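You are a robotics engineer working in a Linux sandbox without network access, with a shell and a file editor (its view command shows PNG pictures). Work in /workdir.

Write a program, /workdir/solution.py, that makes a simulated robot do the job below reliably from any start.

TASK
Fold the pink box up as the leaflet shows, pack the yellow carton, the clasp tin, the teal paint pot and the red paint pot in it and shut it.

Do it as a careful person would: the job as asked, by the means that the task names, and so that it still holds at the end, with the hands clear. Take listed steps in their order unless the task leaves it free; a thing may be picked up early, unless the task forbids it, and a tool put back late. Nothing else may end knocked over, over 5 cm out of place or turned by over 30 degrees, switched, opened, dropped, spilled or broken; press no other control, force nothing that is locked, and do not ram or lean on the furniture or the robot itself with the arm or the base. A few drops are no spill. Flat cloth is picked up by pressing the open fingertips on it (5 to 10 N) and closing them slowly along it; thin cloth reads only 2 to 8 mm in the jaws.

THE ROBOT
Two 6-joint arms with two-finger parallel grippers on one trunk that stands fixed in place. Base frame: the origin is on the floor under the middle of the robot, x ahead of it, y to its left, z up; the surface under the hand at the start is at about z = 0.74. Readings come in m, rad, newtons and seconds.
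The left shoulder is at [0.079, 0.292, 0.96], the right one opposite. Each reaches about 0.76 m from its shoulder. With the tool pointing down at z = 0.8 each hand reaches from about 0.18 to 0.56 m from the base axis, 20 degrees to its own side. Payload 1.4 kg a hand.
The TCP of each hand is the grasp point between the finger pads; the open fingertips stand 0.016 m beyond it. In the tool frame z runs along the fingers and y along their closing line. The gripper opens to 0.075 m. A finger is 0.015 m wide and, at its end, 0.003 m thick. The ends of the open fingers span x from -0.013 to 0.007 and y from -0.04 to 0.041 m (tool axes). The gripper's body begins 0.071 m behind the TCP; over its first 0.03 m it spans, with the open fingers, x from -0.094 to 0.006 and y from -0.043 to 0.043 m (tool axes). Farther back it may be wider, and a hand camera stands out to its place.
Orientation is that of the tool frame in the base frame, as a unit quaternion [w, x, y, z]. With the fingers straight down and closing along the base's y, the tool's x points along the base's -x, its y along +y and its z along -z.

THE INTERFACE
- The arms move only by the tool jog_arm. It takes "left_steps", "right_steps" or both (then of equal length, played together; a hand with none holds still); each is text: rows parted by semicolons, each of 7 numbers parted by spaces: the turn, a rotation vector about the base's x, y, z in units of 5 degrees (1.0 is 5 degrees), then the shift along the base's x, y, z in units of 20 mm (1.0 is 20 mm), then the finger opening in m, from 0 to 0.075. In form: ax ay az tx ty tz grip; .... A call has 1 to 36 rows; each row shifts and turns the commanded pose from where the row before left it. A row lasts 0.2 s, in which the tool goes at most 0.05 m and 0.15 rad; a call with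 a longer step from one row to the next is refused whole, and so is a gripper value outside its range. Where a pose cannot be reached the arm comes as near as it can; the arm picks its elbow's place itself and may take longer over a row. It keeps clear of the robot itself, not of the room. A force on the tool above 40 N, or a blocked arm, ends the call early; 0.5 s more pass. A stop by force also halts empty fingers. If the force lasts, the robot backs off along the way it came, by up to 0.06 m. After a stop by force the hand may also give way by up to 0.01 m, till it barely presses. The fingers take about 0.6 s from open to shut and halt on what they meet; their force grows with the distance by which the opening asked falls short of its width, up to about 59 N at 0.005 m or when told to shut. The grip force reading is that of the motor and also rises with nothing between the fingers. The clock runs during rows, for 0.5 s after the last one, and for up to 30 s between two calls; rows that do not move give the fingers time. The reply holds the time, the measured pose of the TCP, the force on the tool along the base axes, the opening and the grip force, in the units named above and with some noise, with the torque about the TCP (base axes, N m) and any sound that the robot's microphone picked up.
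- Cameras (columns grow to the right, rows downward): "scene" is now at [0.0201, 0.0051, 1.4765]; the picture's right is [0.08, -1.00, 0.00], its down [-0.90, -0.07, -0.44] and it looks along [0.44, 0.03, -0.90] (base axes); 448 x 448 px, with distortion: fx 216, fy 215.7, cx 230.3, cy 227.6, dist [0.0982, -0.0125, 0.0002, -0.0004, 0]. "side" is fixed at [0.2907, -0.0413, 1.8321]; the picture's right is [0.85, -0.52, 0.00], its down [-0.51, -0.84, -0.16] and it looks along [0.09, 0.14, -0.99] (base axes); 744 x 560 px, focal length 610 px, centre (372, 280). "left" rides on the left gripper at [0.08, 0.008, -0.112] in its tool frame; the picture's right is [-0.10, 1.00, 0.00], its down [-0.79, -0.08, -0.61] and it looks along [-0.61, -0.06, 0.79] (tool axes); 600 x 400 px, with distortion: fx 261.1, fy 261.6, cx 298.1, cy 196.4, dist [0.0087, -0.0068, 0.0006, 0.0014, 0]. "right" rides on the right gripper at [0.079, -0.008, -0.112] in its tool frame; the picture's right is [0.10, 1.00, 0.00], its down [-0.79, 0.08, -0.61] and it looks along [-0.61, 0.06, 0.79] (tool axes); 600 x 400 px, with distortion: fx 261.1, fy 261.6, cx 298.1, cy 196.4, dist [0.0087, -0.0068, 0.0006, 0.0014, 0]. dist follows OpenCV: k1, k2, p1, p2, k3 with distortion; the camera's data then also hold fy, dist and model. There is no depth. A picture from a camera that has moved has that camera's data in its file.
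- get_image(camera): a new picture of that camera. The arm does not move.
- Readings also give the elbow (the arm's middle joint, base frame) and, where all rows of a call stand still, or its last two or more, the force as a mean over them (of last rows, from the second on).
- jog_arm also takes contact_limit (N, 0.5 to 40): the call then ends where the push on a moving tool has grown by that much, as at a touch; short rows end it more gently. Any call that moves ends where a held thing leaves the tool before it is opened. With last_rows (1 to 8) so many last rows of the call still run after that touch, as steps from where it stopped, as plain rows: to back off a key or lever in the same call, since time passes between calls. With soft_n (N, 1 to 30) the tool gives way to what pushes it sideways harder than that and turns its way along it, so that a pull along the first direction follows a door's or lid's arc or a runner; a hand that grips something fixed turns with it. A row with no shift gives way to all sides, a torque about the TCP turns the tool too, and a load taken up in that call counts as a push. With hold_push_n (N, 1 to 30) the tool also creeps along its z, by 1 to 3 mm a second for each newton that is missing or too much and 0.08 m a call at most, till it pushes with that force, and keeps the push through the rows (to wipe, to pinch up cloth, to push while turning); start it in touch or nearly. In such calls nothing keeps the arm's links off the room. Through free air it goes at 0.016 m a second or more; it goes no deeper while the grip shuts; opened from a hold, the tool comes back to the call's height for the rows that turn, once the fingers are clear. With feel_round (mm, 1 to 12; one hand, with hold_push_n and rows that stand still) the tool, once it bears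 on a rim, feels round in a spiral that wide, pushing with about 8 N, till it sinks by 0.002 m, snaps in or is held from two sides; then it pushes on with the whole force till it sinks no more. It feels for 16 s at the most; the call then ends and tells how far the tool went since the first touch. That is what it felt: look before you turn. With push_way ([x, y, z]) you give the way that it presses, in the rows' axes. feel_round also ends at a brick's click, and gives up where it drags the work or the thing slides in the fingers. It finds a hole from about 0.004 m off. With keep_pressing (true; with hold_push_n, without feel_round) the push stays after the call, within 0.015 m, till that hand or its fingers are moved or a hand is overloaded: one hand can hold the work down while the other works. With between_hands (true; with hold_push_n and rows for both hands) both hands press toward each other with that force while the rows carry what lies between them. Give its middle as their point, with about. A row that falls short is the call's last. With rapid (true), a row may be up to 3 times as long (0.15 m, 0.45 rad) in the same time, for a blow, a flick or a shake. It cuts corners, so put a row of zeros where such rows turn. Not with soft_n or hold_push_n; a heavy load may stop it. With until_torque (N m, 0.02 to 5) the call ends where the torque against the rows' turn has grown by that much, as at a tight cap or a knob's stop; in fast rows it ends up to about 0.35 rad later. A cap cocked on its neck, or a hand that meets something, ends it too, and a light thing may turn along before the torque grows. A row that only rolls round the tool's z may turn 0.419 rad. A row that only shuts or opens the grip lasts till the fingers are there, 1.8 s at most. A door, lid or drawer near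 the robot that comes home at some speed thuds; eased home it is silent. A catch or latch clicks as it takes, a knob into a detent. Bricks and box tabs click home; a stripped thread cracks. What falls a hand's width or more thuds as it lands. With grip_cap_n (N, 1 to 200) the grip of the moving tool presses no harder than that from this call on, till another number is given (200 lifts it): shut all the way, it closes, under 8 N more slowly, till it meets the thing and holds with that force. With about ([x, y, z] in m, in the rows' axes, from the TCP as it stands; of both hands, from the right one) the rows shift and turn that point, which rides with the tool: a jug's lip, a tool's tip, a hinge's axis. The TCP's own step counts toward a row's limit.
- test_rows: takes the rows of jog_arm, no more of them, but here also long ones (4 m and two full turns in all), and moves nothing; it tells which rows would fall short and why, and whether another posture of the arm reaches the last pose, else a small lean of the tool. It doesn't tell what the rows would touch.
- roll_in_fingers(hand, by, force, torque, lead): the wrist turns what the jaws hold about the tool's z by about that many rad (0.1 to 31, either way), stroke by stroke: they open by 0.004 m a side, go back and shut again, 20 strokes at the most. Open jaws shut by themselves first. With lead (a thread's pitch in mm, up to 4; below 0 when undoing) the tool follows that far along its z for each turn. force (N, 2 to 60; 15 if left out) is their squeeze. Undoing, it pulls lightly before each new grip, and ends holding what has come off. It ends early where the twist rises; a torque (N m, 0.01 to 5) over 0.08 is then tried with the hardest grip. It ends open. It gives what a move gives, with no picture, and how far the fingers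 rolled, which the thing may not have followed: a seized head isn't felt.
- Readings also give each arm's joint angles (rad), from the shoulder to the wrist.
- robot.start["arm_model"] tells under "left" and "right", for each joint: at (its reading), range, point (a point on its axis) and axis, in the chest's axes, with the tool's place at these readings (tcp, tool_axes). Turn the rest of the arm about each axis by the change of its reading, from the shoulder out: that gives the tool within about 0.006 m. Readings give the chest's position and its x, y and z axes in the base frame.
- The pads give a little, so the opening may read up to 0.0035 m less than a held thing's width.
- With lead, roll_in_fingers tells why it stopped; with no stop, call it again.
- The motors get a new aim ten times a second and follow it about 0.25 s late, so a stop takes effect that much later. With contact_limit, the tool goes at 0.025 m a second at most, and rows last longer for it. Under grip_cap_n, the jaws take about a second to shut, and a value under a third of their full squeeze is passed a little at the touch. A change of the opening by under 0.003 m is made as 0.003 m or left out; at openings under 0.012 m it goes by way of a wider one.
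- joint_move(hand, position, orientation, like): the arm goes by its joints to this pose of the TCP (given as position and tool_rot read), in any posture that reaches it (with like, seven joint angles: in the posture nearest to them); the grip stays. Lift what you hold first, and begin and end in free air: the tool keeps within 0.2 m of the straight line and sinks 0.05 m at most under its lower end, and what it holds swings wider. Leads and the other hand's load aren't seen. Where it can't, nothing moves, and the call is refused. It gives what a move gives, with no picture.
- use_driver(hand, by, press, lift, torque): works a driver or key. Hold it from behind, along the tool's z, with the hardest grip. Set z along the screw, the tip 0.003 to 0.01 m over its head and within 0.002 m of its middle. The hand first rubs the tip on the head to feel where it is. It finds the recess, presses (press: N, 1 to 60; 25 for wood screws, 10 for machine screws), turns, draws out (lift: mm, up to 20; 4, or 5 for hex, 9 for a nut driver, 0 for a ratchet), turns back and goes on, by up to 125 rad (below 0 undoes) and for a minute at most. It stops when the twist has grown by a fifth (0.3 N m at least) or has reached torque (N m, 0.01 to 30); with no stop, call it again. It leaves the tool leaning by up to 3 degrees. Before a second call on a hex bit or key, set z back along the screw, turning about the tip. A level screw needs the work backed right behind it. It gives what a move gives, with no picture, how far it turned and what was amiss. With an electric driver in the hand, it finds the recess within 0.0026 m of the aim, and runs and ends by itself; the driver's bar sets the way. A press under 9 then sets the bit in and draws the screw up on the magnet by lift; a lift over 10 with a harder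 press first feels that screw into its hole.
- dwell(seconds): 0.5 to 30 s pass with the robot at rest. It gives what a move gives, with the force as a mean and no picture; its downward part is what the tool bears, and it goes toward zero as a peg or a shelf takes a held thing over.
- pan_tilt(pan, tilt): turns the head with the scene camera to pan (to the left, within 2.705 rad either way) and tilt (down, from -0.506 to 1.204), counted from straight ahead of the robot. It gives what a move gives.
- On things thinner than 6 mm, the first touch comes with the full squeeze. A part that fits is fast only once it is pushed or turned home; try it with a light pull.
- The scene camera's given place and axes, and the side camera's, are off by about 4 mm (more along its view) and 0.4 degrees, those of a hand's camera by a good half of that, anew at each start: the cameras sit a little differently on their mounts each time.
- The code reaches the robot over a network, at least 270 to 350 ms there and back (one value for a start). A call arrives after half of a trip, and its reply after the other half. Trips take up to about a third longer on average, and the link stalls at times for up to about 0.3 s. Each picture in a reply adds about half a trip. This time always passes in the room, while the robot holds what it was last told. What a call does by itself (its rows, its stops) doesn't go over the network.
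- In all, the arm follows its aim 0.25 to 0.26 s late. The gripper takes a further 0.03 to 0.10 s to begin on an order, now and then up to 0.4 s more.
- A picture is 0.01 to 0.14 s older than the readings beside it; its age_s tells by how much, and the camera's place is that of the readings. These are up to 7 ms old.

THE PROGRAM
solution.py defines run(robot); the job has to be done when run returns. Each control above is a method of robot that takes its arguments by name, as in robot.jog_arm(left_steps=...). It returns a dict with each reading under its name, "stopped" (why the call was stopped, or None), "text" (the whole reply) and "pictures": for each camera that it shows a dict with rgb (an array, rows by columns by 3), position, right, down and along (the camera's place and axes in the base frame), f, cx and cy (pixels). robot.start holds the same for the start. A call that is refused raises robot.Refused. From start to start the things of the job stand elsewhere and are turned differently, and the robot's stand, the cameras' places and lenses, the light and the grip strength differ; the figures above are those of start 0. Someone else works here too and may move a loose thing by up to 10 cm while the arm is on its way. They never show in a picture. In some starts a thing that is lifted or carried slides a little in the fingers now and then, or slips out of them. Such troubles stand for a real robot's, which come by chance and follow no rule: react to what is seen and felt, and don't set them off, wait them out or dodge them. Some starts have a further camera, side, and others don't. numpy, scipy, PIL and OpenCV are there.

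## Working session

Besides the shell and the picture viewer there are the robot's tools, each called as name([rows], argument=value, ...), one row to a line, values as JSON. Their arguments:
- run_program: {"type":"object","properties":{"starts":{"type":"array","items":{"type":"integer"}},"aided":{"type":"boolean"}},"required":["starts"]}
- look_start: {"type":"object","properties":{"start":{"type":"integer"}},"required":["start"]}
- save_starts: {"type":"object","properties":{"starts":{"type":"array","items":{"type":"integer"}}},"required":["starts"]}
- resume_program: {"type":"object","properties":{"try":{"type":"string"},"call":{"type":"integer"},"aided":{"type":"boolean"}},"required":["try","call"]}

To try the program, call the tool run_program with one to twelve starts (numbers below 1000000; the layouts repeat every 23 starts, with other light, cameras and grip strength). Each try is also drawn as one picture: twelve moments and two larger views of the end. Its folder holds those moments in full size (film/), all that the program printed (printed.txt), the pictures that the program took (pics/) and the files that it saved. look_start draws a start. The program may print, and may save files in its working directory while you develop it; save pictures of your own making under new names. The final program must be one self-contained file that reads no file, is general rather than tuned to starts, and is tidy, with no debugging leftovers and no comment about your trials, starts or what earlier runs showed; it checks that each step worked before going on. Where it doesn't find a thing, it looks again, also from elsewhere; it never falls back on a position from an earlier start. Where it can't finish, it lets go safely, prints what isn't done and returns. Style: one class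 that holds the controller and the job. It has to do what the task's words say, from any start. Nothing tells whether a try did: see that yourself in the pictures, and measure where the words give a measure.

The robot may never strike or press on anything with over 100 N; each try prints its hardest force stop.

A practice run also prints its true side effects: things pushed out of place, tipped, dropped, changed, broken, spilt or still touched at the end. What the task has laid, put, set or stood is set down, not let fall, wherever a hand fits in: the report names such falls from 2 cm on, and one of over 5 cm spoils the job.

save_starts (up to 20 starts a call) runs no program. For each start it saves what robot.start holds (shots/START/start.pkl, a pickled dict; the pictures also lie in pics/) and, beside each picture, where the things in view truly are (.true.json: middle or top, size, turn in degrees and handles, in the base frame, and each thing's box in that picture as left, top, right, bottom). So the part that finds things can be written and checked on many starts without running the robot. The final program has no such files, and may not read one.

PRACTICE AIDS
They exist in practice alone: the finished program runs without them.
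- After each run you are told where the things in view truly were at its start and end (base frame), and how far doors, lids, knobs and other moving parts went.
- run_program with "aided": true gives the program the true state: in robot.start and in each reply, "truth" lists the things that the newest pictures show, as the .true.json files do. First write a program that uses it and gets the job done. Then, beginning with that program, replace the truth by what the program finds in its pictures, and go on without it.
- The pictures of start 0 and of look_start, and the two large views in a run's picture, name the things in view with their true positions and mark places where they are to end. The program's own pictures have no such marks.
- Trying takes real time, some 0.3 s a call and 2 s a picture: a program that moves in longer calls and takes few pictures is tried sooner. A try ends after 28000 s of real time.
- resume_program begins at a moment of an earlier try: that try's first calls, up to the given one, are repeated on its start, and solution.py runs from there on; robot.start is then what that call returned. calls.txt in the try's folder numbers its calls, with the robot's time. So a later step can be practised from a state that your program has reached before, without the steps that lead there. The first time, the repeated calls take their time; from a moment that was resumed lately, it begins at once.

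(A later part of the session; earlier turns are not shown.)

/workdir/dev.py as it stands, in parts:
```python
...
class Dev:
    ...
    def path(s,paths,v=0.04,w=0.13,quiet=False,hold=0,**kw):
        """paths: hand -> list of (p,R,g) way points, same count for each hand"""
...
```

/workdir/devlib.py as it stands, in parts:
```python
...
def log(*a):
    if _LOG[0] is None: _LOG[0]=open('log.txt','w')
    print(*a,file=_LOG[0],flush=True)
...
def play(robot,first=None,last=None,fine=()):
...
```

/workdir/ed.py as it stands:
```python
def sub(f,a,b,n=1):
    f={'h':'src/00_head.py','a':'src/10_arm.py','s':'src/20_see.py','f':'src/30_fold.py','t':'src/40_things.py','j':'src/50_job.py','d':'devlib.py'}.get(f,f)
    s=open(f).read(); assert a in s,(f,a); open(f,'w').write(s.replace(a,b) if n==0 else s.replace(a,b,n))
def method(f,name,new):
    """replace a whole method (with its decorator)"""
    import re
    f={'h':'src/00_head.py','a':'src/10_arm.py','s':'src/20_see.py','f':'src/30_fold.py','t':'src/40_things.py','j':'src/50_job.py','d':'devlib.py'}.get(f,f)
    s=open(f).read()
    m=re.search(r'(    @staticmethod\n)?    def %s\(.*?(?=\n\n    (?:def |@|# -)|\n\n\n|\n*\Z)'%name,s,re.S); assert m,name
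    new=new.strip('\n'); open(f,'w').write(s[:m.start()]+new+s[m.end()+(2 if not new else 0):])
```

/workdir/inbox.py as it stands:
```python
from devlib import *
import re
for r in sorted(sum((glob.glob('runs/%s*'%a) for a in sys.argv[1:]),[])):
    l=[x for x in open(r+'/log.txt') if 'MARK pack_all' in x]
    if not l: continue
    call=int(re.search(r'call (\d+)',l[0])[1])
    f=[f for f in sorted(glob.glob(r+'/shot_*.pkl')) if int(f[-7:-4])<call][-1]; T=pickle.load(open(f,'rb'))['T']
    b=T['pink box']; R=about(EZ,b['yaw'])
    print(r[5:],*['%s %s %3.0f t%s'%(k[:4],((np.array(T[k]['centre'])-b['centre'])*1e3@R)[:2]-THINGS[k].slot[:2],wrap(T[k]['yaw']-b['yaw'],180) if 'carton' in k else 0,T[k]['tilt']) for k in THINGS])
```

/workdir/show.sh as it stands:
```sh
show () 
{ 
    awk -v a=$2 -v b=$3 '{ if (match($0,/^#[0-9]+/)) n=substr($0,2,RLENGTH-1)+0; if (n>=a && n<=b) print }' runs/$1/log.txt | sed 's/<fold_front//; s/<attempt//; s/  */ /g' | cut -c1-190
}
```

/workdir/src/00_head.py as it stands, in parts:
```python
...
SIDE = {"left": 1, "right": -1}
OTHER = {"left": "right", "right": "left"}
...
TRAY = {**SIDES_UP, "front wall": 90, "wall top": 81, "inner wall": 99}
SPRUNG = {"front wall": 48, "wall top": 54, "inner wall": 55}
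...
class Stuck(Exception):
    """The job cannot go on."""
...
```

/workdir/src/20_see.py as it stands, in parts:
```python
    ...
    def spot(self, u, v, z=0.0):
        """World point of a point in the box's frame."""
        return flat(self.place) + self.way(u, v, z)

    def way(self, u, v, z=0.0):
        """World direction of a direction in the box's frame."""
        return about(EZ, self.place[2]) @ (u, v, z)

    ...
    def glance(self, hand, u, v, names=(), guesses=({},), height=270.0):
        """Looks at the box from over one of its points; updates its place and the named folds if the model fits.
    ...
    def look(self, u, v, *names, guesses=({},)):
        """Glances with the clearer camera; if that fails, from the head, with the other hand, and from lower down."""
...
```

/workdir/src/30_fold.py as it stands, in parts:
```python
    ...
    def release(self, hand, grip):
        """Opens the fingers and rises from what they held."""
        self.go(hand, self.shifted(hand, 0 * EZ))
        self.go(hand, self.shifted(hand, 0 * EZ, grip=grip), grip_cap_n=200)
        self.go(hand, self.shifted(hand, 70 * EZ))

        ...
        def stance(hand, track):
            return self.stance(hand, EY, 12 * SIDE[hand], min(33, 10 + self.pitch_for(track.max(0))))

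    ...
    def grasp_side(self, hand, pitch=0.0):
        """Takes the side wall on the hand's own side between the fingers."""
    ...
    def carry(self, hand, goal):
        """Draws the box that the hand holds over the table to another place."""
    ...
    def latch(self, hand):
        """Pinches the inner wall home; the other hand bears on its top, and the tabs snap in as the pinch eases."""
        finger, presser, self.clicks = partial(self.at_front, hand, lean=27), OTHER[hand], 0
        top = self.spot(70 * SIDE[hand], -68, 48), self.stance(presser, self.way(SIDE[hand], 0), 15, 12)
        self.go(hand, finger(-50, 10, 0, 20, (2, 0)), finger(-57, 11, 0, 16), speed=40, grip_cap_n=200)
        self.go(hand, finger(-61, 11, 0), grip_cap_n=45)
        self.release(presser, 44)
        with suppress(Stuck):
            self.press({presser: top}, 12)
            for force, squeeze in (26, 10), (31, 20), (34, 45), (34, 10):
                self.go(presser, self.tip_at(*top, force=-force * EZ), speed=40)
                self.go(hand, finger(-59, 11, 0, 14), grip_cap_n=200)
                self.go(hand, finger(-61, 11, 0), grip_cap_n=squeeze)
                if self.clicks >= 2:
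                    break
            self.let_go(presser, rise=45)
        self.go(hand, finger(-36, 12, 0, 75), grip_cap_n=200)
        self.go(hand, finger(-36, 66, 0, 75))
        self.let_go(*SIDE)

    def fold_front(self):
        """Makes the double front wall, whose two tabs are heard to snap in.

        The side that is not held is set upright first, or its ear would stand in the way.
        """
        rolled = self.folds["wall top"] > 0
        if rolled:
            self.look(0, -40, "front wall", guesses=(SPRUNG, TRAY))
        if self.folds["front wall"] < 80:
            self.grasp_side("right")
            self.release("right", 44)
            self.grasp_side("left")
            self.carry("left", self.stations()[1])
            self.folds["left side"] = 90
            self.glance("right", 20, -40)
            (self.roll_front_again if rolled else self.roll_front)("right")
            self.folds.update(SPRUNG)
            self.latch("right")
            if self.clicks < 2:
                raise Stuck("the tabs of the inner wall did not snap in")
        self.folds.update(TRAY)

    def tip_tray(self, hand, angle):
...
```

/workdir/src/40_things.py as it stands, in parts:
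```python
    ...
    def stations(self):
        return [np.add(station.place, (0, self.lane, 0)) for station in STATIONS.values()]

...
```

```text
truly, at the start (base frame, m): pink box middle [0.428, 0.017, 0.741], turned -59.0 degrees; yellow carton middle [0.317, -0.244, 0.753], turned -25.0 degrees; pink box inside top [0.429, 0.018, 0.743], turned -59.0 degrees; clasp tin middle [0.495, -0.202, 0.751], turned -50.0 degrees; teal paint pot middle [0.39, 0.206, 0.756], turned -142.0 degrees; red paint pot middle [0.271, 0.268, 0.756], turned 106.0 degrees; pink box inner wall middle [0.303, -0.058, 0.741], turned to 0.0 degrees (shut 90.0, open 0.0); pink box wall top middle [0.325, -0.045, 0.741], turned to -0.0 degrees (shut 90.0, open 0.0); pink box front wall middle [0.347, -0.031, 0.741], turned to -0.0 degrees (shut 90.0, open 0.0); pink box right front ear middle [0.401, -0.126, 0.741], turned to -0.0 degrees (shut 90.0, open 0.0); pink box left front ear middle [0.289, 0.061, 0.741], turned to -0.0 degrees (shut 90.0, open 0.0); pink box right side middle [0.484, -0.077, 0.741], turned to 0.0 degrees (shut 90.0, open 0.0); pink box left side middle [0.372, 0.111, 0.741], turned to 0.0 degrees (shut 90.0, open 0.0); pink box back wall middle [0.509, 0.065, 0.741], turned to -0.0 degrees (shut 90.0, open 0.0); pink box right back ear middle [0.564, -0.029, 0.741], turned to 0.0 degrees (shut 90.0, open 0.0); pink box left back ear middle [0.452, 0.158, 0.741], turned to 0.0 degrees (shut 90.0, open 0.0)
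truly, at the end (base frame, m): pink box middle [0.401, 0.071, 0.741], turned -179.0 degrees; yellow carton middle [0.375, 0.054, 0.756], turned 1.0 degrees; pink box inside top [0.401, 0.069, 0.743], turned -179.0 degrees; clasp tin middle [0.442, 0.054, 0.754], turned -64.0 degrees; teal paint pot middle [0.434, 0.105, 0.759], turned 144.0 degrees; red paint pot middle [0.369, 0.104, 0.759], turned 77.0 degrees; pink box wall top middle [0.399, 0.14, 0.787], turned to 81.8 degrees (shut 90.0, open 0.0); green clay dish middle [0.29, 0.426, 0.751], turned -90.0 degrees; pink box front wall middle [0.399, 0.143, 0.764], turned to 89.4 degrees (shut 90.0, open 0.0); pink box inner wall middle [0.399, 0.136, 0.765], turned to 97.2 degrees (shut 90.0, open 0.0); pink box lid flap middle [0.399, 0.132, 0.762], turned to 86.8 degrees (shut 90.0, open 0.0); pink box right side middle [0.314, 0.069, 0.764], turned to 89.5 degrees (shut 90.0, open 0.0); pink box right lid wing middle [0.322, 0.066, 0.766], turned to 100.1 degrees (shut 90.0, open 0.0); price tag middle [0.375, 0.47, 0.765], turned -90.0 degrees; pink box lid middle [0.401, 0.066, 0.783], turned to 93.3 degrees (shut 90.0, open 0.0); stepped side panel middle [0.5, 0.432, 0.854], turned -90.0 degrees
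truly, parts that move: pink box inner wall turns from 90 (shut) to 0 (open) degrees: 0 at the start, 0 to 108.2 on the way, 97.2 at the end; pink box wall top turns from 90 (shut) to 0 (open) degrees: -0 at the start, -0 to 98.2 on the way, 81.8 at the end; pink box front wall turns from 90 (shut) to 0 (open) degrees: -0 at the start, -0 to 90.7 on the way, 89.4 at the end; pink box right front ear turns from 90 (shut) to 0 (open) degrees: -0 at the start, -40.5 to 147.9 on the way, 89.6 at the end; pink box left front ear turns from 90 (shut) to 0 (open) degrees: -0 at the start, -36.4 to 150.7 on the way, 89.6 at the end; pink box right side turns from 90 (shut) to 0 (open) degrees: 0 at the start, 0 to 149.8 on the way, 89.5 at the end; pink box left side turns from 90 (shut) to 0 (open) degrees: 0 at the start, 0 to 149 on the way, 89.9 at the end; pink box back wall turns from 90 (shut) to 0 (open) degrees: -0 at the start, -0 to 90.5 on the way, 89.5 at the end
survey#49 clear_the_way#101 lay_blank#121 fold_sides#172 fold_ears#223 fold_front#269 fold_wings#343 fold_flap#374 pack_all#459 close#487 t896

start 93: the program ran to its end; ended at 926 s after 503 calls; force stops 0; side effects: none; picture: runs/077_start93/film.png
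truly, at the start (base frame, m): pink box middle [0.461, 0.035, 0.741], turned -91.0 degrees; yellow carton middle [0.366, -0.161, 0.753], turned -152.0 degrees; pink box inside top [0.462, 0.035, 0.743], turned -91.0 degrees; clasp tin middle [0.68, -0.177, 0.751], turned 92.0 degrees; teal paint pot middle [0.405, 0.264, 0.756], turned -136.0 degrees; red paint pot middle [0.564, 0.198, 0.756], turned 179.0 degrees; pink box left front ear middle [0.367, 0.146, 0.741], turned to -0.0 degrees (shut 90.0, open 0.0); pink box inner wall middle [0.315, 0.039, 0.741], turned to 0.0 degrees (shut 90.0, open 0.0); pink box wall top middle [0.341, 0.038, 0.741], turned to -0.0 degrees (shut 90.0, open 0.0); pink box front wall middle [0.367, 0.037, 0.741], turned to -0.0 degrees (shut 90.0, open 0.0); pink box right front ear middle [0.361, -0.072, 0.741], turned to -0.0 degrees (shut 90.0, open 0.0); pink box left side middle [0.464, 0.144, 0.741], turned to 0.0 degrees (shut 90.0, open 0.0); pink box right side middle [0.458, -0.074, 0.741], turned to 0.0 degrees (shut 90.0, open 0.0); pink box left back ear middle [0.557, 0.141, 0.741], turned to 0.0 degrees (shut 90.0, open 0.0); green clay dish middle [0.34, 0.476, 0.751], turned -90.0 degrees; pink box back wall middle [0.555, 0.032, 0.741], turned to -0.0 degrees (shut 90.0, open 0.0)
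truly, at the end (base frame, m): pink box middle [0.405, 0.108, 0.741], turned -180.0 degrees; yellow carton middle [0.382, 0.092, 0.756], turned -179.0 degrees; pink box inside top [0.405, 0.107, 0.743], turned -180.0 degrees; clasp tin middle [0.452, 0.092, 0.754], turned 78.0 degrees; red paint pot middle [0.378, 0.143, 0.759], turned 104.0 degrees; pink box right front ear middle [0.347, 0.177, 0.764], turned to 89.6 degrees (shut 90.0, open 0.0); pink box wall top middle [0.405, 0.177, 0.787], turned to 82.4 degrees (shut 90.0, open 0.0); pink box right side middle [0.318, 0.108, 0.764], turned to 89.7 degrees (shut 90.0, open 0.0); pink box front wall middle [0.405, 0.18, 0.764], turned to 89.4 degrees (shut 90.0, open 0.0); pink box right lid wing middle [0.326, 0.103, 0.767], turned to 100.2 degrees (shut 90.0, open 0.0); pink box inner wall middle [0.405, 0.173, 0.765], turned to 96.6 degrees (shut 90.0, open 0.0); pink box lid flap middle [0.405, 0.168, 0.763], turned to 84.6 degrees (shut 90.0, open 0.0); pink box lid middle [0.405, 0.101, 0.784], turned to 95.0 degrees (shut 90.0, open 0.0); green clay dish middle [0.34, 0.476, 0.751], turned -90.0 degrees; pink box left front ear middle [0.463, 0.177, 0.764], turned to 89.6 degrees (shut 90.0, open 0.0); pink box right back ear middle [0.344, 0.04, 0.764], turned to 89.4 degrees (shut 90.0, open 0.0)
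truly, parts that move: pink box left front ear turns from 90 (shut) to 0 (open) degrees: -0 at the start, -17.1 to 152.1 on the way, 89.6 at the end; pink box inner wall turns from 90 (shut) to 0 (open) degrees: 0 at the start, 0 to 110.7 on the way, 96.6 at the end; pink box wall top turns from 90 (shut) to 0 (open) degrees: -0 at the start, -0 to 98.6 on the way, 82.4 at the end; pink box front wall turns from 90 (shut) to 0 (open) degrees: -0 at the start, -0 to 90.8 on the way, 89.4 at the end; pink box right front ear turns from 90 (shut) to 0 (open) degrees: -0 at the start, -42.9 to 153.9 on the way, 89.6 at the end; pink box left side turns from 90 (shut) to 0 (open) degrees: 0 at the start, 0 to 142.4 on the way, 89.7 at the end; pink box right side turns from 90 (shut) to 0 (open) degrees: 0 at the start, 0 to 150.6 on the way, 89.7 at the end; pink box left back ear turns from 90 (shut) to 0 (open) degrees: 0 at the start, -17.1 to 162.2 on the way, 89.4 at the end
survey#44 clear_the_way#93 lay_blank#103 fold_sides#155 fold_ears#205 fold_front#259 fold_wings#327 fold_flap#358 pack_all#467 close#495 t926

start 94: the program ran to its end; ended at 911 s after 474 calls; force stops 0; side effects: none; picture: runs/077_start94/film.png
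truly, at the start (base frame, m): pink box middle [0.422, -0.108, 0.741], turned -71.0 degrees; yellow carton middle [0.358, -0.302, 0.753], turned 151.0 degrees; pink box inside top [0.423, -0.108, 0.743], turned -71.0 degrees; clasp tin middle [0.526, -0.367, 0.751], turned -172.0 degrees; teal paint pot middle [0.354, 0.064, 0.756], turned 128.0 degrees; red paint pot middle [0.516, 0.096, 0.756], turned -149.0 degrees; pink clay dish middle [0.29, 0.414, 0.751], turned -90.0 degrees; price tag middle [0.375, 0.37, 0.765], turned -90.0 degrees; green clay dish middle [0.29, 0.326, 0.751], turned -90.0 degrees; card holder middle [0.375, 0.37, 0.747], turned -90.0 degrees; green cat key ring middle [0.28, 0.537, 0.773], turned -90.0 degrees; blue bear key ring middle [0.34, 0.537, 0.773], turned -90.0 degrees; stepped side panel middle [0.5, 0.408, 0.854], turned -90.0 degrees; stepped side panel middle [0.5, 0.332, 0.854], turned -90.0 degrees; pink box right front ear middle [0.365, -0.242, 0.741], turned to -0.0 degrees (shut 90.0, open 0.0); panel holder middle [0.5, 0.37, 0.752], turned -90.0 degrees
truly, at the end (base frame, m): pink box middle [0.395, 0.041, 0.741], turned -180.0 degrees; yellow carton middle [0.368, 0.026, 0.756], turned -180.0 degrees; pink box inside top [0.395, 0.039, 0.743], turned -180.0 degrees; clasp tin middle [0.438, 0.022, 0.754], turned -157.0 degrees; teal paint pot middle [0.427, 0.076, 0.759], turned 128.0 degrees; red paint pot middle [0.363, 0.074, 0.759], turned 151.0 degrees; green clay dish middle [0.29, 0.326, 0.751], turned -90.0 degrees; price tag middle [0.375, 0.37, 0.765], turned -90.0 degrees; pink clay dish middle [0.29, 0.414, 0.751], turned -90.0 degrees; card holder middle [0.375, 0.37, 0.747], turned -90.0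 degrees; pink box right front ear middle [0.336, 0.109, 0.764], turned to 89.6 degrees (shut 90.0, open 0.0); stepped side panel middle [0.5, 0.332, 0.854], turned -90.0 degrees; pink box wall top middle [0.394, 0.109, 0.787], turned to 82.4 degrees (shut 90.0, open 0.0); pink box front wall middle [0.394, 0.113, 0.764], turned to 89.4 degrees (shut 90.0, open 0.0); stepped side panel middle [0.5, 0.408, 0.854], turned -90.0 degrees; pink box inner wall middle [0.394, 0.106, 0.765], turned to 96.6 degrees (shut 90.0, open 0.0)
truly, parts that move: pink box right front ear turns from 90 (shut) to 0 (open) degrees: -0 at the start, -41.6 to 147.5 on the way, 89.6 at the end; pink box inner wall turns from 90 (shut) to 0 (open) degrees: 0 at the start, 0 to 108.8 on the way, 96.6 at the end; pink box wall top turns from 90 (shut) to 0 (open) degrees: -0 at the start, -0 to 98.3 on the way, 82.4 at the end; pink box front wall turns from 90 (shut) to 0 (open) degrees: -0 at the start, -0 to 90.7 on the way, 89.4 at the end; pink box left side turns from 90 (shut) to 0 (open) degrees: 0 at the start, 0 to 147 on the way, 90 at the end; pink box left back ear turns from 90 (shut) to 0 (open) degrees: 0 at the start, -28.4 to 165.1 on the way, 89.4 at the end; pink box left front ear turns from 90 (shut) to 0 (open) degrees: -0 at the start, -28.4 to 148.9 on the way, 89.6 at the end; pink box left lid wing turns from 90 (shut) to 0 (open) degrees: 0 at the start, -0.1 to 172 on the way, 99.9 at the end
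survey#44 clear_the_way#82 lay_blank#101 fold_sides#156 fold_ears#209 fold_front#255 fold_wings#322 fold_flap#356 pack_all#438 close#466 t911

start 95: the program ran to its end; ended at 980 s after 497 calls; force stops 0; side effects: none; picture: runs/077_start95/film.png
truly, at the start (base frame, m): pink box middle [0.363, 0.109, 0.741], turned -77.0 degrees; yellow carton middle [0.327, -0.183, 0.753], turned -67.0 degrees; pink box inside top [0.365, 0.11, 0.743], turned -77.0 degrees; clasp tin middle [0.424, -0.08, 0.751], turned -44.0 degrees; teal paint pot middle [0.538, 0.335, 0.756], turned -155.0 degrees; red paint pot middle [0.379, 0.368, 0.756], turned 161.0 degrees; pink box right front ear middle [0.293, -0.018, 0.741], turned to -0.0 degrees (shut 90.0, open 0.0); pink box right side middle [0.387, 0.003, 0.741], turned to 0.0 degrees (shut 90.0, open 0.0); pink box wall top middle [0.246, 0.083, 0.741], turned to -0.0 degrees (shut 90.0, open 0.0); pink box inner wall middle [0.221, 0.077, 0.741], turned to -0.0 degrees (shut 90.0, open 0.0); pink box front wall middle [0.271, 0.089, 0.741], turned to -0.0 degrees (shut 90.0, open 0.0); pink box left side middle [0.339, 0.216, 0.741], turned to 0.0 degrees (shut 90.0, open 0.0); pink box left front ear middle [0.245, 0.195, 0.741], turned to -0.0 degrees (shut 90.0, open 0.0); pink box left back ear middle [0.431, 0.236, 0.741], turned to 0.0 degrees (shut 90.0, open 0.0); pink box right back ear middle [0.479, 0.024, 0.741], turned to 0.0 degrees (shut 90.0, open 0.0); pink box back wall middle [0.455, 0.13, 0.741], turned to -0.0 degrees (shut 90.0, open 0.0)
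truly, at the end (base frame, m): pink box middle [0.4, 0.101, 0.741], turned 178.0 degrees; yellow carton middle [0.372, 0.083, 0.756], turned 178.0 degrees; pink box inside top [0.4, 0.099, 0.743], turned 178.0 degrees; clasp tin middle [0.447, 0.081, 0.754], turned -77.0 degrees; teal paint pot middle [0.437, 0.134, 0.759], turned 113.0 degrees; red paint pot middle [0.372, 0.137, 0.759], turned 54.0 degrees; pink box right front ear middle [0.344, 0.171, 0.764], turned to 89.6 degrees (shut 90.0, open 0.0); pink box wall top middle [0.402, 0.169, 0.787], turned to 83.4 degrees (shut 90.0, open 0.0); pink box right side middle [0.313, 0.104, 0.764], turned to 89.6 degrees (shut 90.0, open 0.0); pink box front wall middle [0.402, 0.173, 0.764], turned to 89.4 degrees (shut 90.0, open 0.0); pink box right lid wing middle [0.32, 0.099, 0.767], turned to 99.2 degrees (shut 90.0, open 0.0); pink box inner wall middle [0.402, 0.166, 0.765], turned to 95.7 degrees (shut 90.0, open 0.0); pink box lid flap middle [0.402, 0.161, 0.762], turned to 84.5 degrees (shut 90.0, open 0.0); pink box lid middle [0.399, 0.094, 0.783], turned to 95.1 degrees (shut 90.0, open 0.0); green clay dish middle [0.29, 0.476, 0.751], turned -90.0 degrees; pink box left front ear middle [0.46, 0.167, 0.764], turned to 89.6 degrees (shut 90.0, open 0.0)
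truly, parts that move: pink box right front ear turns from 90 (shut) to 0 (open) degrees: -0 at the start, -29.6 to 148 on the way, 89.6 at the end; pink box right side turns from 90 (shut) to 0 (open) degrees: 0 at the start, 0 to 147.2 on the way, 89.6 at the end; pink box wall top turns from 90 (shut) to 0 (open) degrees: -0 at the start, -0 to 98.3 on the way, 83.4 at the end; pink box inner wall turns from 90 (shut) to 0 (open) degrees: -0 at the start, -0 to 101.6 on the way, 95.7 at the end; pink box front wall turns from 90 (shut) to 0 (open) degrees: -0 at the start, -0 to 90.7 on the way, 89.4 at the end; pink box left side turns from 90 (shut) to 0 (open) degrees: 0 at the start, -0.1 to 138.6 on the way, 89.6 at the end; pink box left front ear turns from 90 (shut) to 0 (open) degrees: -0 at the start, -6.3 to 149.9 on the way, 89.6 at the end; pink box left back ear turns from 90 (shut) to 0 (open) degrees: 0 at the start, -6.3 to 166 on the way, 89.6 at the end
survey#50 clear_the_way#80 lay_blank#111 fold_sides#167 fold_ears#219 fold_front#274 fold_wings#343 fold_flap#375 pack_all#460 close#489 t980

start 96: the program ran to its end; ended at 1007 s after 529 calls; force stops 0; side effects: none; picture: runs/077_start96/film.png
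truly, at the start (base frame, m): pink box middle [0.548, 0.127, 0.741], turned 77.0 degrees; yellow carton middle [0.392, -0.309, 0.753], turned 87.0 degrees; pink box inside top [0.546, 0.127, 0.743], turned 77.0 degrees; clasp tin middle [0.321, -0.142, 0.751], turned -121.0 degrees; teal paint pot middle [0.286, 0.299, 0.756], turned 28.0 degrees; red paint pot middle [0.439, -0.088, 0.756], turned 172.0 degrees; pink box lid flap middle [0.287, 0.186, 0.741], turned to 0.0 degrees (shut 90.0, open 0.0); pink box left lid wing middle [0.345, 0.071, 0.741], turned to 0.0 degrees (shut 90.0, open 0.0); pink box left back ear middle [0.433, 0.041, 0.741], turned to 0.0 degrees (shut 90.0, open 0.0); pink box lid middle [0.369, 0.167, 0.741], turned to 0.0 degrees (shut 90.0, open 0.0); pink box left side middle [0.524, 0.02, 0.741], turned to 0.0 degrees (shut 90.0, open 0.0); pink box back wall middle [0.456, 0.148, 0.741], turned to -0.0 degrees (shut 90.0, open 0.0); pink box right lid wing middle [0.388, 0.264, 0.741], turned to 0.0 degrees (shut 90.0, open 0.0); pink box right back ear middle [0.48, 0.254, 0.741], turned to 0.0 degrees (shut 90.0, open 0.0); pink box left front ear middle [0.618, -0.001, 0.741], turned to -0.0 degrees (shut 90.0, open 0.0); green clay dish middle [0.29, 0.426, 0.751], turned -90.0 degrees
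truly, at the end (base frame, m): pink box middle [0.401, 0.057, 0.741], turned -179.0 degrees; yellow carton middle [0.371, 0.035, 0.756], turned 1.0 degrees; pink box inside top [0.401, 0.055, 0.743], turned -179.0 degrees; clasp tin middle [0.443, 0.037, 0.754], turned -151.0 degrees; red paint pot middle [0.368, 0.085, 0.759], turned 131.0 degrees; green clay dish middle [0.29, 0.426, 0.751], turned -90.0 degrees; pink box right front ear middle [0.342, 0.125, 0.764], turned to 89.6 degrees (shut 90.0, open 0.0); pink box wall top middle [0.4, 0.125, 0.787], turned to 81.3 degrees (shut 90.0, open 0.0); pink box front wall middle [0.4, 0.129, 0.764], turned to 89.4 degrees (shut 90.0, open 0.0); pink box inner wall middle [0.4, 0.122, 0.765], turned to 97.7 degrees (shut 90.0, open 0.0); pink box lid flap middle [0.4, 0.118, 0.764], turned to 87.4 degrees (shut 90.0, open 0.0); pink box right side middle [0.314, 0.056, 0.764], turned to 89.4 degrees (shut 90.0, open 0.0); stepped side panel middle [0.5, 0.432, 0.854], turned -90.0 degrees; pink box right lid wing middle [0.321, 0.053, 0.767], turned to 99.0 degrees (shut 90.0, open 0.0); card holder middle [0.375, 0.47, 0.747], turned -90.0 degrees; pink clay dish middle [0.29, 0.514, 0.751], turned -90.0 degrees
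truly, parts that move: pink box lid flap turns from 90 (shut) to 0 (open) degrees: 0 at the start, 0 to 112.4 on the way, 87.4 at the end; pink box left lid wing turns from 90 (shut) to 0 (open) degrees: 0 at the start, -0.1 to 172 on the way, 100 at the end; pink box left back ear turns from 90 (shut) to 0 (open) degrees: 0 at the start, -32.1 to 164.4 on the way, 89.5 at the end; pink box lid turns from 90 (shut) to 0 (open) degrees: 0 at the start, -0.8 to 92.6 on the way, 92.6 at the end; pink box left side turns from 90 (shut) to 0 (open) degrees: 0 at the start, -0.1 to 147.9 on the way, 89.4 at the end; pink box back wall turns from 90 (shut) to 0 (open) degrees: -0 at the start, -0.4 to 90.6 on the way, 89.3 at the end; pink box right lid wing turns from 90 (shut) to 0 (open) degrees: 0 at the start, 0 to 172 on the way, 99 at the end; pink box right back ear turns from 90 (shut) to 0 (open) degrees: 0 at the start, -25.2 to 166.1 on the way, 89.5 at the end
Trouble: the tabs of the inner wall did not snap in
survey#44 clear_the_way#89 lay_blank#136 fold_sides#187 fold_ears#239 fold_front#309 fold_wings#378 fold_flap#411 pack_all#491 close#521 t1007

start 97: the program ran to its end; ended at 900 s after 464 calls; force stops 0; side effects: none; picture: runs/077_start97/film.png
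truly, at the start (base frame, m): pink box middle [0.464, 0.082, 0.741], turned -109.0 degrees; yellow carton middle [0.5, -0.147, 0.753], turned -98.0 degrees; pink box inside top [0.466, 0.081, 0.743], turned -109.0 degrees; clasp tin middle [0.609, -0.164, 0.751], turned -147.0 degrees; teal paint pot middle [0.469, 0.329, 0.756], turned 139.0 degrees; red paint pot middle [0.483, 0.265, 0.756], turned 140.0 degrees; folded t-shirt middle [0.45, -0.513, 0.771], turned -89.0 degrees; green clay dish middle [0.34, 0.476, 0.751], turned -90.0 degrees; folded t-shirt middle [0.441, -0.51, 0.75], turned -91.0 degrees; pink clay dish middle [0.34, 0.564, 0.751], turned -90.0 degrees; price tag middle [0.425, 0.52, 0.765], turned -90.0 degrees; card holder middle [0.425, 0.52, 0.747], turned -90.0 degrees; green cat key ring middle [0.33, 0.687, 0.773], turned -90.0 degrees; blue bear key ring middle [0.39, 0.687, 0.773], turned -90.0 degrees; stepped side panel middle [0.55, 0.482, 0.854], turned -90.0 degrees; stepped side panel middle [0.55, 0.558, 0.854], turned -90.0 degrees
truly, at the end (base frame, m): pink box middle [0.399, 0.109, 0.741], turned -180.0 degrees; yellow carton middle [0.372, 0.091, 0.756], turned -180.0 degrees; pink box inside top [0.399, 0.107, 0.743], turned -180.0 degrees; clasp tin middle [0.442, 0.089, 0.754], turned -162.0 degrees; teal paint pot middle [0.434, 0.138, 0.759], turned 50.0 degrees; red paint pot middle [0.37, 0.139, 0.759], turned 30.0 degrees; pink box right front ear middle [0.34, 0.177, 0.764], turned to 89.6 degrees (shut 90.0, open 0.0); pink box wall top middle [0.399, 0.177, 0.787], turned to 81.1 degrees (shut 90.0, open 0.0); pink box front wall middle [0.399, 0.181, 0.764], turned to 89.4 degrees (shut 90.0, open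 0.0); pink box right side middle [0.312, 0.108, 0.764], turned to 89.3 degrees (shut 90.0, open 0.0); pink box right lid wing middle [0.32, 0.105, 0.768], turned to 99.6 degrees (shut 90.0, open 0.0); pink box inner wall middle [0.399, 0.173, 0.765], turned to 97.8 degrees (shut 90.0, open 0.0); pink box lid flap middle [0.399, 0.17, 0.765], turned to 88.1 degrees (shut 90.0, open 0.0); pink box lid middle [0.399, 0.103, 0.785], turned to 92.1 degrees (shut 90.0, open 0.0); pink box left front ear middle [0.457, 0.178, 0.764], turned to 89.6 degrees (shut 90.0, open 0.0); green clay dish middle [0.34, 0.476, 0.751], turned -90.0 degrees
truly, parts that move: pink box inner wall turns from 90 (shut) to 0 (open) degrees: 0 at the start, 0 to 108.5 on the way, 97.8 at the end; pink box left front ear turns from 90 (shut) to 0 (open) degrees: -0 at the start, -7.2 to 152.3 on the way, 89.6 at the end; pink box wall top turns from 90 (shut) to 0 (open) degrees: -0 at the start, -0 to 98.3 on the way, 81.1 at the end; pink box front wall turns from 90 (shut) to 0 (open) degrees: -0 at the start, -0 to 90.7 on the way, 89.4 at the end; pink box left side turns from 90 (shut) to 0 (open) degrees: 0 at the start, -0.1 to 139 on the way, 89.6 at the end; pink box right front ear turns from 90 (shut) to 0 (open) degrees: -0 at the start, -46.1 to 149.3 on the way, 89.6 at the end; pink box back wall turns from 90 (shut) to 0 (open) degrees: -0 at the start, -0 to 90.6 on the way, 89.5 at the end; pink box left back ear turns from 90 (shut) to 0 (open) degrees: 0 at the start, -7.1 to 164.2 on the way, 89.5 at the end
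survey#44 clear_the_way#87 lay_blank#103 fold_sides#152 fold_ears#205 fold_front#253 fold_wings#321 fold_flap#350 pack_all#428 close#456 t900
```

```bash
cd /workdir && python inbox.py 077 2>&1 | tail -14; for s in 83 96; do grep -n "heard\|TROUBLE\|FW [0-9]" runs/077_start$s/log.txt | cut -c1-160; done; . ./show.sh; show 077_start83 232 256 | grep -v "release\|settle<\|grasp_side\|park" | cut -c1-165
```

```text
077_start83 yell [ 3. -0.]   0 t0 clas [-3.  1.]   0 t0 teal [2. 0.]   0 t0 red  [2. 1.]   0 t0
077_start84 yell [-4. -2.]   0 t0 clas [-7. -0.]   0 t0 teal [-4. -3.]   0 t0 red  [-3. -5.]   0 t0
077_start85 yell [-2. -1.]   1 t0 clas [-3. -1.]   0 t0 teal [-2. -2.]   0 t0 red  [-1. -1.]   0 t0
077_start89 yell [-1. -1.]   0 t0 clas [-1.  2.]   0 t0 teal [ 0. -1.]   0 t0 red  [-1. -1.]   0 t0
077_start90 yell [ 1.3 -2.5]   0 t0 clas [-0.7 -2.3]   0 t0 teal [-0.6 -3.4]   0 t0 red  [-0.5 -2.6]   0 t0
077_start91 yell [-1.3 -0.5]   1 t0 clas [-1.3 -0.7]   0 t0 teal [ 0.5 -1.6]   0 t0 red  [-1.5 -1.5]   0 t0
077_start92 yell [-0.7 -3.5]  -1 t0 clas [ 0.3 -1.3]   0 t0 teal [-1.6 -2.4]   0 t0 red  [-0.6 -3.6]   0 t0
077_start93 yell [-4. -4.]   1 t0 clas [-6. -4.]   0 t0 teal [-5. -3.]   0 t0 red  [-4. -6.]   0 t0
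077_start94 yell [-1. -5.]   0 t0 clas [-2. -1.]   0 t0 teal [ 0. -5.]   0 t0 red  [-1. -3.]   0 t0
077_start95 yell [0. 0.]   0 t0 clas [-8. -2.]   0 t0 teal [-4. -4.]   0 t0 red  [-4. -5.]   0 t0
077_start96 yell [2. 1.]   1 t0 clas [-1.  0.]   0 t0 teal [1. 1.]   0 t0 red  [1. 2.]   0 t0
077_start97 yell [-1. -3.]   0 t0 clas [-2. -1.]   0 t0 teal [-4. -1.]   0 t0 red  [-3. -1.]   0 t0
240:   TROUBLE #258 Stuck('the tabs of the inner wall did not snap in') ['attempt', 'fold_front']
250:   LOOK #268 share 0.84 [414.5 -27.4 -47.8] err [-0.5  8.6  0.2] FW 115/90
251:   LOOK #268 share 0.77 [415.5 -28.3 -47.4] err [0.5 7.7 0.6] FW 115/90
450:   >> #469 heard: click, click
281:   TROUBLE #298 Stuck('the tabs of the inner wall did not snap in') ['attempt', 'fold_front']
291:   LOOK #308 share 0.80 [412.8  -8.4 -46. ] err [-3.2 -3.4 -0. ] FW 113/90
292:   LOOK #308 share 0.77 [413.9  -9.2 -45.7] err [-2.1 -4.2  0.3] FW 115/90
478:   >> #496 heard: click, click
#233 t447 move l tip [-90. 23.3 9.4] err [-4.5 2.5 -4.6] F [ 1 1 10] w2 r tip [ 46.2 -64. 11.4] err [0.2 0.8 0.4] F [ 0 5 -1] w16 RS=88 WT=71 IW=105 | 413 -35 1 y-45
#233 t447 latch r tip [ 46.2 -64. 11.4] err [0.2 0.8 0.4] F [ 0 5 -1] w16 | 413 -35 1 y-45 t0
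#234 t448 latch r tip [ 44.4 -64.4 11.8] err [-1.2 -3.3 0.7] F [1 2 0] w9 IW=109 | 412 -36 2 y-45 t0
#238 t454 travel<press<latch l tip [-70.6 -69.5 56.1] err [-0.6 -1.5 -1.9] F [0 0 2] w0 | 413 -35 2 y-46 t0
#242 t460 press<latch l tip [-73.9 -66.9 43.7] err [-3.6 1.1 -4.2] F [ 0 -1 10] w0 | 415 -35 2 y-46 t0
#243 t461 latch l tip [-79. -66.6 40. ] err [-8.5 1.4 -7.9] F [ 1 -2 19] w0 | 415 -35 2 y-46 t0
#244 t462 latch r tip [ 46.4 -64.8 10.4] err [ 0.5 1. -0.6] F [ 0 3 -1] w14 IW=108 | 415 -35 1 y-46 t0
#245 t464 latch r tip [ 45.4 -63.7 11.1] err [-0.3 -2.7 0.1] F [1 1 0] w9 LS=90 WT=69 IW=111 | 415 -35 2 y-47 t0
#246 t465 latch l tip [-80.1 -67. 38.9] err [-9.5 1. -9. ] F [ 1 -1 24] w0 | 415 -35 2 y-47 t0
#247 t466 latch r tip [ 46.9 -64.4 11.3] err [0.9 1.4 0.3] F [ 1 5 -2] w14 WT=70 IW=106 | 415 -35 1 y-47 t0
#248 t468 latch r tip [ 46.2 -64.5 11.4] err [ 0.5 -3.5 0.4] F [2 4 0] w9 WT=73 | 415 -36 2 y-47 t0
#249 t469 latch l tip [-81.1 -67.2 37.4] err [-10.5 0.8 -10.4] F [ 1 -2 23] w0 | 415 -36 2 y-47 t0
#250 t471 latch r tip [ 46.9 -66.5 11.5] err [ 0.9 -0.5 0.5] F [ 1 5 -2] w14 | 414 -36 2 y-47 t0
#251 t472 latch r tip [ 45.1 -65. 11.3] err [-0.6 -3.9 0.3] F [-2 -7 1] w9 WT=74 | 414 -37 2 y-47 t0
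#252 t473 latch l tip [-81.2 -66.8 37.5] err [-10.5 1.2 -10.4] F [ 2 -1 23] w0 | 414 -37 2 y-47 t0
#253 t475 latch r tip [ 47.4 -67. 11.2] err [ 1.4 -1. 0.2] F [ 2 5 -1] w14 IW=104 | 414 -37 2 y-48 t0
#254 t476 latch r tip [ 46.4 -65.8 11.2] err [ 0.7 -4.7 0.2] F [-4 -5 1] w9 | 414 -37 2 y-48 t0
#255 t478 let_go<latch l tip [-70.2 -67.3 92. ] err [-0.1 0.7 -1. ] F [ 1 0 -2] w0 | 415 -36 2 y-48 t0
#256 t480 latch r tip [ 46.7 -76.7 10.8] err [ 0.7 -3.1 -1.2] F [ 2 5 -2] w75 | 415 -36 1 y-48 t0
```

```bash
cd /workdir && for d in runs/077_*; do echo $d $(grep ">>" $d/log.txt | grep -v "held thing left\|heard: click, click$" | cut -c1-150 | sed 's/  */ /g'); done; grep -h "note showing" runs/077_*/log.txt | sed 's/np.float64//g; s/\([0-9]\.[0-9][0-9]\)[0-9]*/\1/g' | cut -c1-130; for d in runs/077_*; do grep "LOOK" $d/log.txt | tail -2 | cut -c1-100 | tr '\n' ' '; echo; done
```

```text
runs/077_start83
runs/077_start84
runs/077_start85
runs/077_start89
runs/077_start90
runs/077_start91 >> #207 right hand out of reach, approached as far as the arm can: row 10 (row 10: the arm would meet the other arm; short by 0.004 m and 0.0 rad)
runs/077_start92
runs/077_start93
runs/077_start94
runs/077_start95
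runs/077_start96 >> #111 right hand out of reach, approached as far as the arm can: row 21 (row 21: the arm would meet the robot's body; short by 0.005 m and 0.0 ra
runs/077_start97
   note showing {'yellow carton': (0.37), 'clasp tin': (0.42), 'teal paint pot': (0.23), 'red paint pot': (0.20)}
   note showing {'yellow carton': (0.28), 'clasp tin': (0.48), 'teal paint pot': (0.19), 'red paint pot': (0.18)}
   note showing {'yellow carton': (0.32), 'clasp tin': (0.51), 'teal paint pot': (0.20), 'red paint pot': (0.17)}
   note showing {'yellow carton': (0.35), 'clasp tin': (0.41), 'teal paint pot': (0.20), 'red paint pot': (0.18)}
   note showing {'yellow carton': (0.34), 'clasp tin': (0.46), 'teal paint pot': (0.19), 'red paint pot': (0.17)}
   note showing {'yellow carton': (0.35), 'clasp tin': (0.41), 'teal paint pot': (0.21), 'red paint pot': (0.18)}
   note showing {'yellow carton': (0.32), 'clasp tin': (0.48), 'teal paint pot': (0.18), 'red paint pot': (0.15)}
   note showing {'yellow carton': (0.27), 'clasp tin': (0.44), 'teal paint pot': (0.17), 'red paint pot': (0.17)}
   note showing {'yellow carton': (0.36), 'clasp tin': (0.41), 'teal paint pot': (0.22), 'red paint pot': (0.19)}
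   note showing {'yellow carton': (0.29), 'clasp tin': (0.47), 'teal paint pot': (0.18), 'red paint pot': (0.16)}
   note showing {'yellow carton': (0.34), 'clasp tin': (0.53), 'teal paint pot': (0.21), 'red paint pot': (0.19)}
   note showing {'yellow carton': (0.29), 'clasp tin': (0.47), 'teal paint pot': (0.18), 'red paint pot': (0.16)}
   LOOK #491 share 0.79 [ 402.6   30.5 -179.5] err [4.6 8.5 0.5] BW 84/87 LID 95/94    LOOK #491 share 0.79 [ 402.7   30.6 -179.5] err [4.7 8.6 0.5] BW 84/87 LID 95/94 
   LOOK #469 share 0.84 [ 404.5  113.1 -180. ] err [  -0.5    7.1 -360. ] BW 82/88 LID 95/94    LOOK #469 share 0.83 [ 404.4  113.3 -180. ] err [  -0.6    7.3 -360. ] BW 82/88 LID 95/94 
   LOOK #501 share 0.80 [ 406.4   71.9 -179.5] err [1.4 6.9 0.5] BW 84/88 LID 94/94    LOOK #501 share 0.81 [ 406.5   72.  -179.5] err [1.5 7.  0.5] BW 84/88 LID 95/94 
   LOOK #472 share 0.81 [ 402.2   34.7 -180.4] err [  -4.8    1.7 -359.4] BW 86/89 LID 94/94    LOOK #472 share 0.81 [ 402.3   34.8 -180.3] err [  -4.7    1.8 -359.3] BW 86/89 LID 94/94 
   LOOK #480 share 0.75 [ 399.9   37.9 -179.3] err [ 0.9  6.9 -0.3] BW 84/87 LID 94/94    LOOK #480 share 0.75 [ 399.9   38.  -179.3] err [ 0.9  7.  -0.3] BW 84/87 LID 95/94 
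   LOOK #465 share 0.83 [ 404.6   40.3 -180.1] err [   4.6    4.3 -360.1] BW 87/90 LID 93/92    LOOK #465 share 0.83 [ 404.6   40.3 -180.1] err [   4.6    4.3 -360.1] BW 87/90 LID 93/92 
   LOOK #486 share 0.78 [ 402.7   77.3 -179.1] err [ 1.7  6.3 -0.1] BW 86/90 LID 94/93    LOOK #486 share 0.78 [ 402.7   77.4 -179.1] err [ 1.7  6.4 -0.1] BW 86/90 LID 94/93 
   LOOK #494 share 0.81 [ 409.   115.7 -179.6] err [4.  7.7 0.4] BW 81/87 LID 96/95    LOOK #494 share 0.82 [ 408.7  115.8 -179.7] err [3.7 7.8 0.3] BW 80/87 LID 96/95 
   LOOK #465 share 0.82 [ 404.    43.9 -180. ] err [ 9.   2.9 -0. ] BW 84/87 LID 95/95    LOOK #465 share 0.82 [ 404.3   44.  -179.9] err [9.3 3.  0.1] BW 84/87 LID 96/95 
   LOOK #488 share 0.78 [ 404.3  113.5 -182.1] err [   4.3   12.5 -360.1] BW 83/88 LID 96/95    LOOK #488 share 0.79 [ 403.8  113.5 -182. ] err [   3.8   12.5 -360. ] BW 83/88 LID 96/95 
   LOOK #520 share 0.82 [ 401.4   55.7 -179.4] err [ 0.4 -1.3 -0.4] BW 86/89 LID 93/93    LOOK #520 share 0.81 [ 401.4   55.8 -179.4] err [ 0.4 -1.2 -0.4] BW 86/89 LID 93/93 
   LOOK #455 share 0.79 [ 407.   113.2 -180. ] err [ 8.   4.2 -0. ] BW 84/90 LID 95/92    LOOK #455 share 0.79 [ 407.   113.3 -180. ] err [ 8.   4.3 -0. ] BW 84/90 LID 95/92 
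```

```bash
cd /workdir && cat > e1.py <<'E'
from ed import *
sub('f','''        finger, presser, self.clicks = partial(self.at_front, hand, lean=27), OTHER[hand], 0
        top = self.spot(70 * SIDE[hand], -68, 48), self.stance(presser, self.way(SIDE[hand], 0), 15, 12)''','''        finger, presser = partial(self.at_front, hand, lean=28), OTHER[hand]
        top = self.spot(68 * SIDE[hand], -68, 48), self.stance(presser, self.way(SIDE[hand], 0), 14, -3)''')
sub('f','''(26, 10), (31, 20), (34, 45), (34, 10)''','''(20, 10), (24, 20), (27, 45), (27, 10)''')
method('f','fold_front','''    def fold_front(self):
        """Makes the double front wall. It may stand by friction alone, so its two tabs have to be heard to snap in.

        The side that is not held is set upright first, or its ear would stand in the way.
        """
        rolled = self.folds["wall top"] > 0
        if rolled:
            self.look(0, -40, "front wall", guesses=(SPRUNG, TRAY))
            self.folds.update(TRAY if self.folds["front wall"] > 80 else {})
        self.grasp_side("right")
        self.release("right", 44)
        self.grasp_side("left")
        self.carry("left", self.stations()[1])
        self.folds["left side"] = 90
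        self.glance("right", 20, -40)
        (self.roll_front_again if rolled else self.roll_front)("right")
        self.folds.update(SPRUNG)
        self.latch("right")
        if self.clicks < 2:
            raise Stuck("the tabs of the inner wall did not snap in")
        self.folds.update(TRAY)
''')
E
PYTHONPATH=/workdir python e1.py; cat > solution.py <<'E'
import sys; sys.path.insert(0,'/workdir')
from devlib import *
def run(robot):
    play(robot,'fold_front','fold_front')
E
python - <<'E'
import re,glob
for d in sorted(glob.glob('/workdir/runs/077_*')):
    L=open(d+'/log.txt').read().split('\n')
    k=[i for i,l in enumerate(L) if 'heard' in l][0]
    print(d[-7:],[re.sub(r' +',' ',l)[:140] for l in L[k+1:k+2]], sum('latch<' in l and ' l tip' in l and l.split()[2].startswith('latch') for l in L))
E
```

```text
start83 ['#469 t877 press<swing_lid<close l tip [ 1.4 -66.5 46.2] err [ 1.4 -0.4 -1.7] F [0 1 7] w0 WT=81 IW=98 | 398 18 1 y-180 t0'] 4
start84 ['#242 t459 latch<fold_front<attempt r tip [ 46.3 -65.3 10.4] err [ 0.3 0.6 -0.5] F [ 1 6 -2] w14 WT=81 IW=98 | 421 40 2 y-44 t0'] 1
start85 ['#277 t522 latch<fold_front<attempt r tip [ 44.4 -62.1 8.7] err [-1.6 3.7 -2.3] F [ 2 6 -2] w14 WT=82 IW=98 | 424 7 2 y-46 t0'] 1
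start89 ['#240 t456 latch<fold_front<attempt r tip [ 47. -64.3 9.8] err [ 1. 1.6 -1.1] F [ 2 4 -2] w15 WT=81 IW=98 | 422 -30 2 y-45 t0'] 1
start90 ['#261 t464 latch<fold_front<attempt r tip [ 45.8 -64.8 10.4] err [-0.2 1.1 -0.6] F [ 2 4 -2] w14 WT=81 IW=98 | 419 -35 2 y-44 t0'] 1
start91 ['#229 t424 latch<fold_front<attempt r tip [ 45.5 -63.8 11.3] err [-0.2 -2.8 0.3] F [-3 -7 1] w9 | 415 -30 1 y-44 t0'] 1
start92 ['#263 t467 latch<fold_front<attempt r tip [ 46.8 -64.5 9.9] err [ 0.7 1.5 -1.1] F [ 2 4 -2] w14 LS=89 WT=82 IW=98 | 421 6 2 y-44 t0'] 1
start93 ['#253 t459 latch<fold_front<attempt r tip [ 46.3 -63.8 8.7] err [ 0.2 2.1 -2.3] F [ 1 5 -1] w14 WT=82 IW=98 | 422 44 2 y-46 t0'] 3
start94 ['#249 t474 latch<fold_front<attempt r tip [ 46. -65.1 9.5] err [-0.1 0.8 -1.5] F [ 1 4 -1] w14 LS=89 WT=81 IW=98 | 409 -29 2 y-45 t0'] 1
start95 ['#268 t528 latch<fold_front<attempt r tip [ 45.6 -64. 9.8] err [-0.4 1.9 -1.2] F [ 1 6 -2] w14 LS=89 WT=82 IW=97 | 418 39 2 y-47 t0'] 1
start96 ['#496 t948 press<swing_lid<close l tip [ 0.9 -65.6 46.4] err [ 0.8 0.4 -1.6] F [ 0 0 10] w0 WT=81 IW=98 | 401 52 1 y-180 t0'] 4
start97 ['#247 t472 latch<fold_front<attempt r tip [ 45.8 -64.7 10.3] err [-0.2 1.3 -0.7] F [ 2 7 -2] w14 WT=81 IW=98 | 413 46 2 y-44 t0'] 1
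```

resume_program(try="077_start83", call=200, aided=true)

```text
start 83: the program ran to its end; ended at 576 s after 109 calls; force stops 0; side effects: none; picture: runs/078_start83/film.png
truly, at the start (base frame, m): pink box middle [0.336, -0.003, 0.741], turned -89.0 degrees; yellow carton middle [0.476, -0.227, 0.753], turned 140.0 degrees; pink box inside top [0.338, -0.003, 0.743], turned -89.0 degrees; clasp tin middle [0.259, -0.213, 0.751], turned -5.0 degrees; teal paint pot middle [0.408, 0.18, 0.756], turned -179.0 degrees; red paint pot middle [0.369, 0.237, 0.756], turned -120.0 degrees; pink box right side middle [0.338, -0.112, 0.741], turned to 0.0 degrees (shut 90.0, open 0.0); pink box right front ear middle [0.241, -0.113, 0.741], turned to -0.0 degrees (shut 90.0, open 0.0); pink box left side middle [0.335, 0.106, 0.741], turned to 0.0 degrees (shut 90.0, open 0.0); pink box left front ear middle [0.238, 0.105, 0.741], turned to -0.0 degrees (shut 90.0, open 0.0); pink box right back ear middle [0.432, -0.11, 0.741], turned to 0.0 degrees (shut 90.0, open 0.0); pink box front wall middle [0.242, -0.004, 0.741], turned to -0.0 degrees (shut 90.0, open 0.0); pink box wall top middle [0.216, -0.005, 0.741], turned to -0.0 degrees (shut 90.0, open 0.0); pink box left back ear middle [0.428, 0.108, 0.741], turned to 0.0 degrees (shut 90.0, open 0.0); pink box back wall middle [0.431, -0.001, 0.741], turned to -0.0 degrees (shut 90.0, open 0.0); pink box inner wall middle [0.191, -0.005, 0.741], turned to 0.0 degrees (shut 90.0, open 0.0)
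truly, at the end (base frame, m): pink box middle [0.416, -0.04, 0.741], turned -48.0 degrees; yellow carton middle [0.557, -0.34, 0.753], turned 180.0 degrees; pink box inside top [0.417, -0.039, 0.743], turned -48.0 degrees; clasp tin middle [0.329, -0.328, 0.751], turned -81.0 degrees; teal paint pot middle [0.451, 0.234, 0.756], turned -180.0 degrees; red paint pot middle [0.369, 0.237, 0.756], turned -120.0 degrees; pink box wall top middle [0.365, -0.086, 0.787], turned to 80.2 degrees (shut 90.0, open 0.0); pink box right front ear middle [0.405, -0.129, 0.765], turned to 89.6 degrees (shut 90.0, open 0.0); pink box inner wall middle [0.368, -0.083, 0.766], turned to 98.8 degrees (shut 90.0, open 0.0); pink box front wall middle [0.363, -0.088, 0.764], turned to 89.4 degrees (shut 90.0, open 0.0); pink box left front ear middle [0.326, -0.043, 0.764], turned to 89.6 degrees (shut 90.0, open 0.0); pink box right side middle [0.474, -0.104, 0.764], turned to 88.8 degrees (shut 90.0, open 0.0); pink box left side middle [0.358, 0.024, 0.764], turned to 90.8 degrees (shut 90.0, open 0.0); pink box right back ear middle [0.508, -0.038, 0.764], turned to 87.7 degrees (shut 90.0, open 0.0); pink box left back ear middle [0.426, 0.052, 0.764], turned to 86.8 degrees (shut 90.0, open 0.0); pink box back wall middle [0.485, 0.024, 0.742], turned to 0.2 degrees (shut 90.0, open 0.0)
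truly, parts that move: pink box right side turns from 90 (shut) to 0 (open) degrees: 0 at the start, 0 to 145.5 on the way, 88.8 at the end; pink box right front ear turns from 90 (shut) to 0 (open) degrees: -0 at the start, -25.7 to 150 on the way, 89.6 at the end; pink box left side turns from 90 (shut) to 0 (open) degrees: 0 at the start, 0 to 147.4 on the way, 90.8 at the end; pink box left front ear turns from 90 (shut) to 0 (open) degrees: -0 at the start, -29.7 to 149 on the way, 89.6 at the end; pink box right back ear turns from 90 (shut) to 0 (open) degrees: 0 at the start, -25.6 to 166.9 on the way, 87.7 at the end; pink box front wall turns from 90 (shut) to 0 (open) degrees: -0 at the start, -0 to 90.7 on the way, 89.4 at the end; pink box wall top turns from 90 (shut) to 0 (open) degrees: -0 at the start, -0 to 98.1 on the way, 80.2 at the end; pink box left back ear turns from 90 (shut) to 0 (open) degrees: 0 at the start, -29.6 to 164.4 on the way, 86.8 at the end
Trouble: the tabs of the inner wall did not snap in
fold_front#309 t576
```

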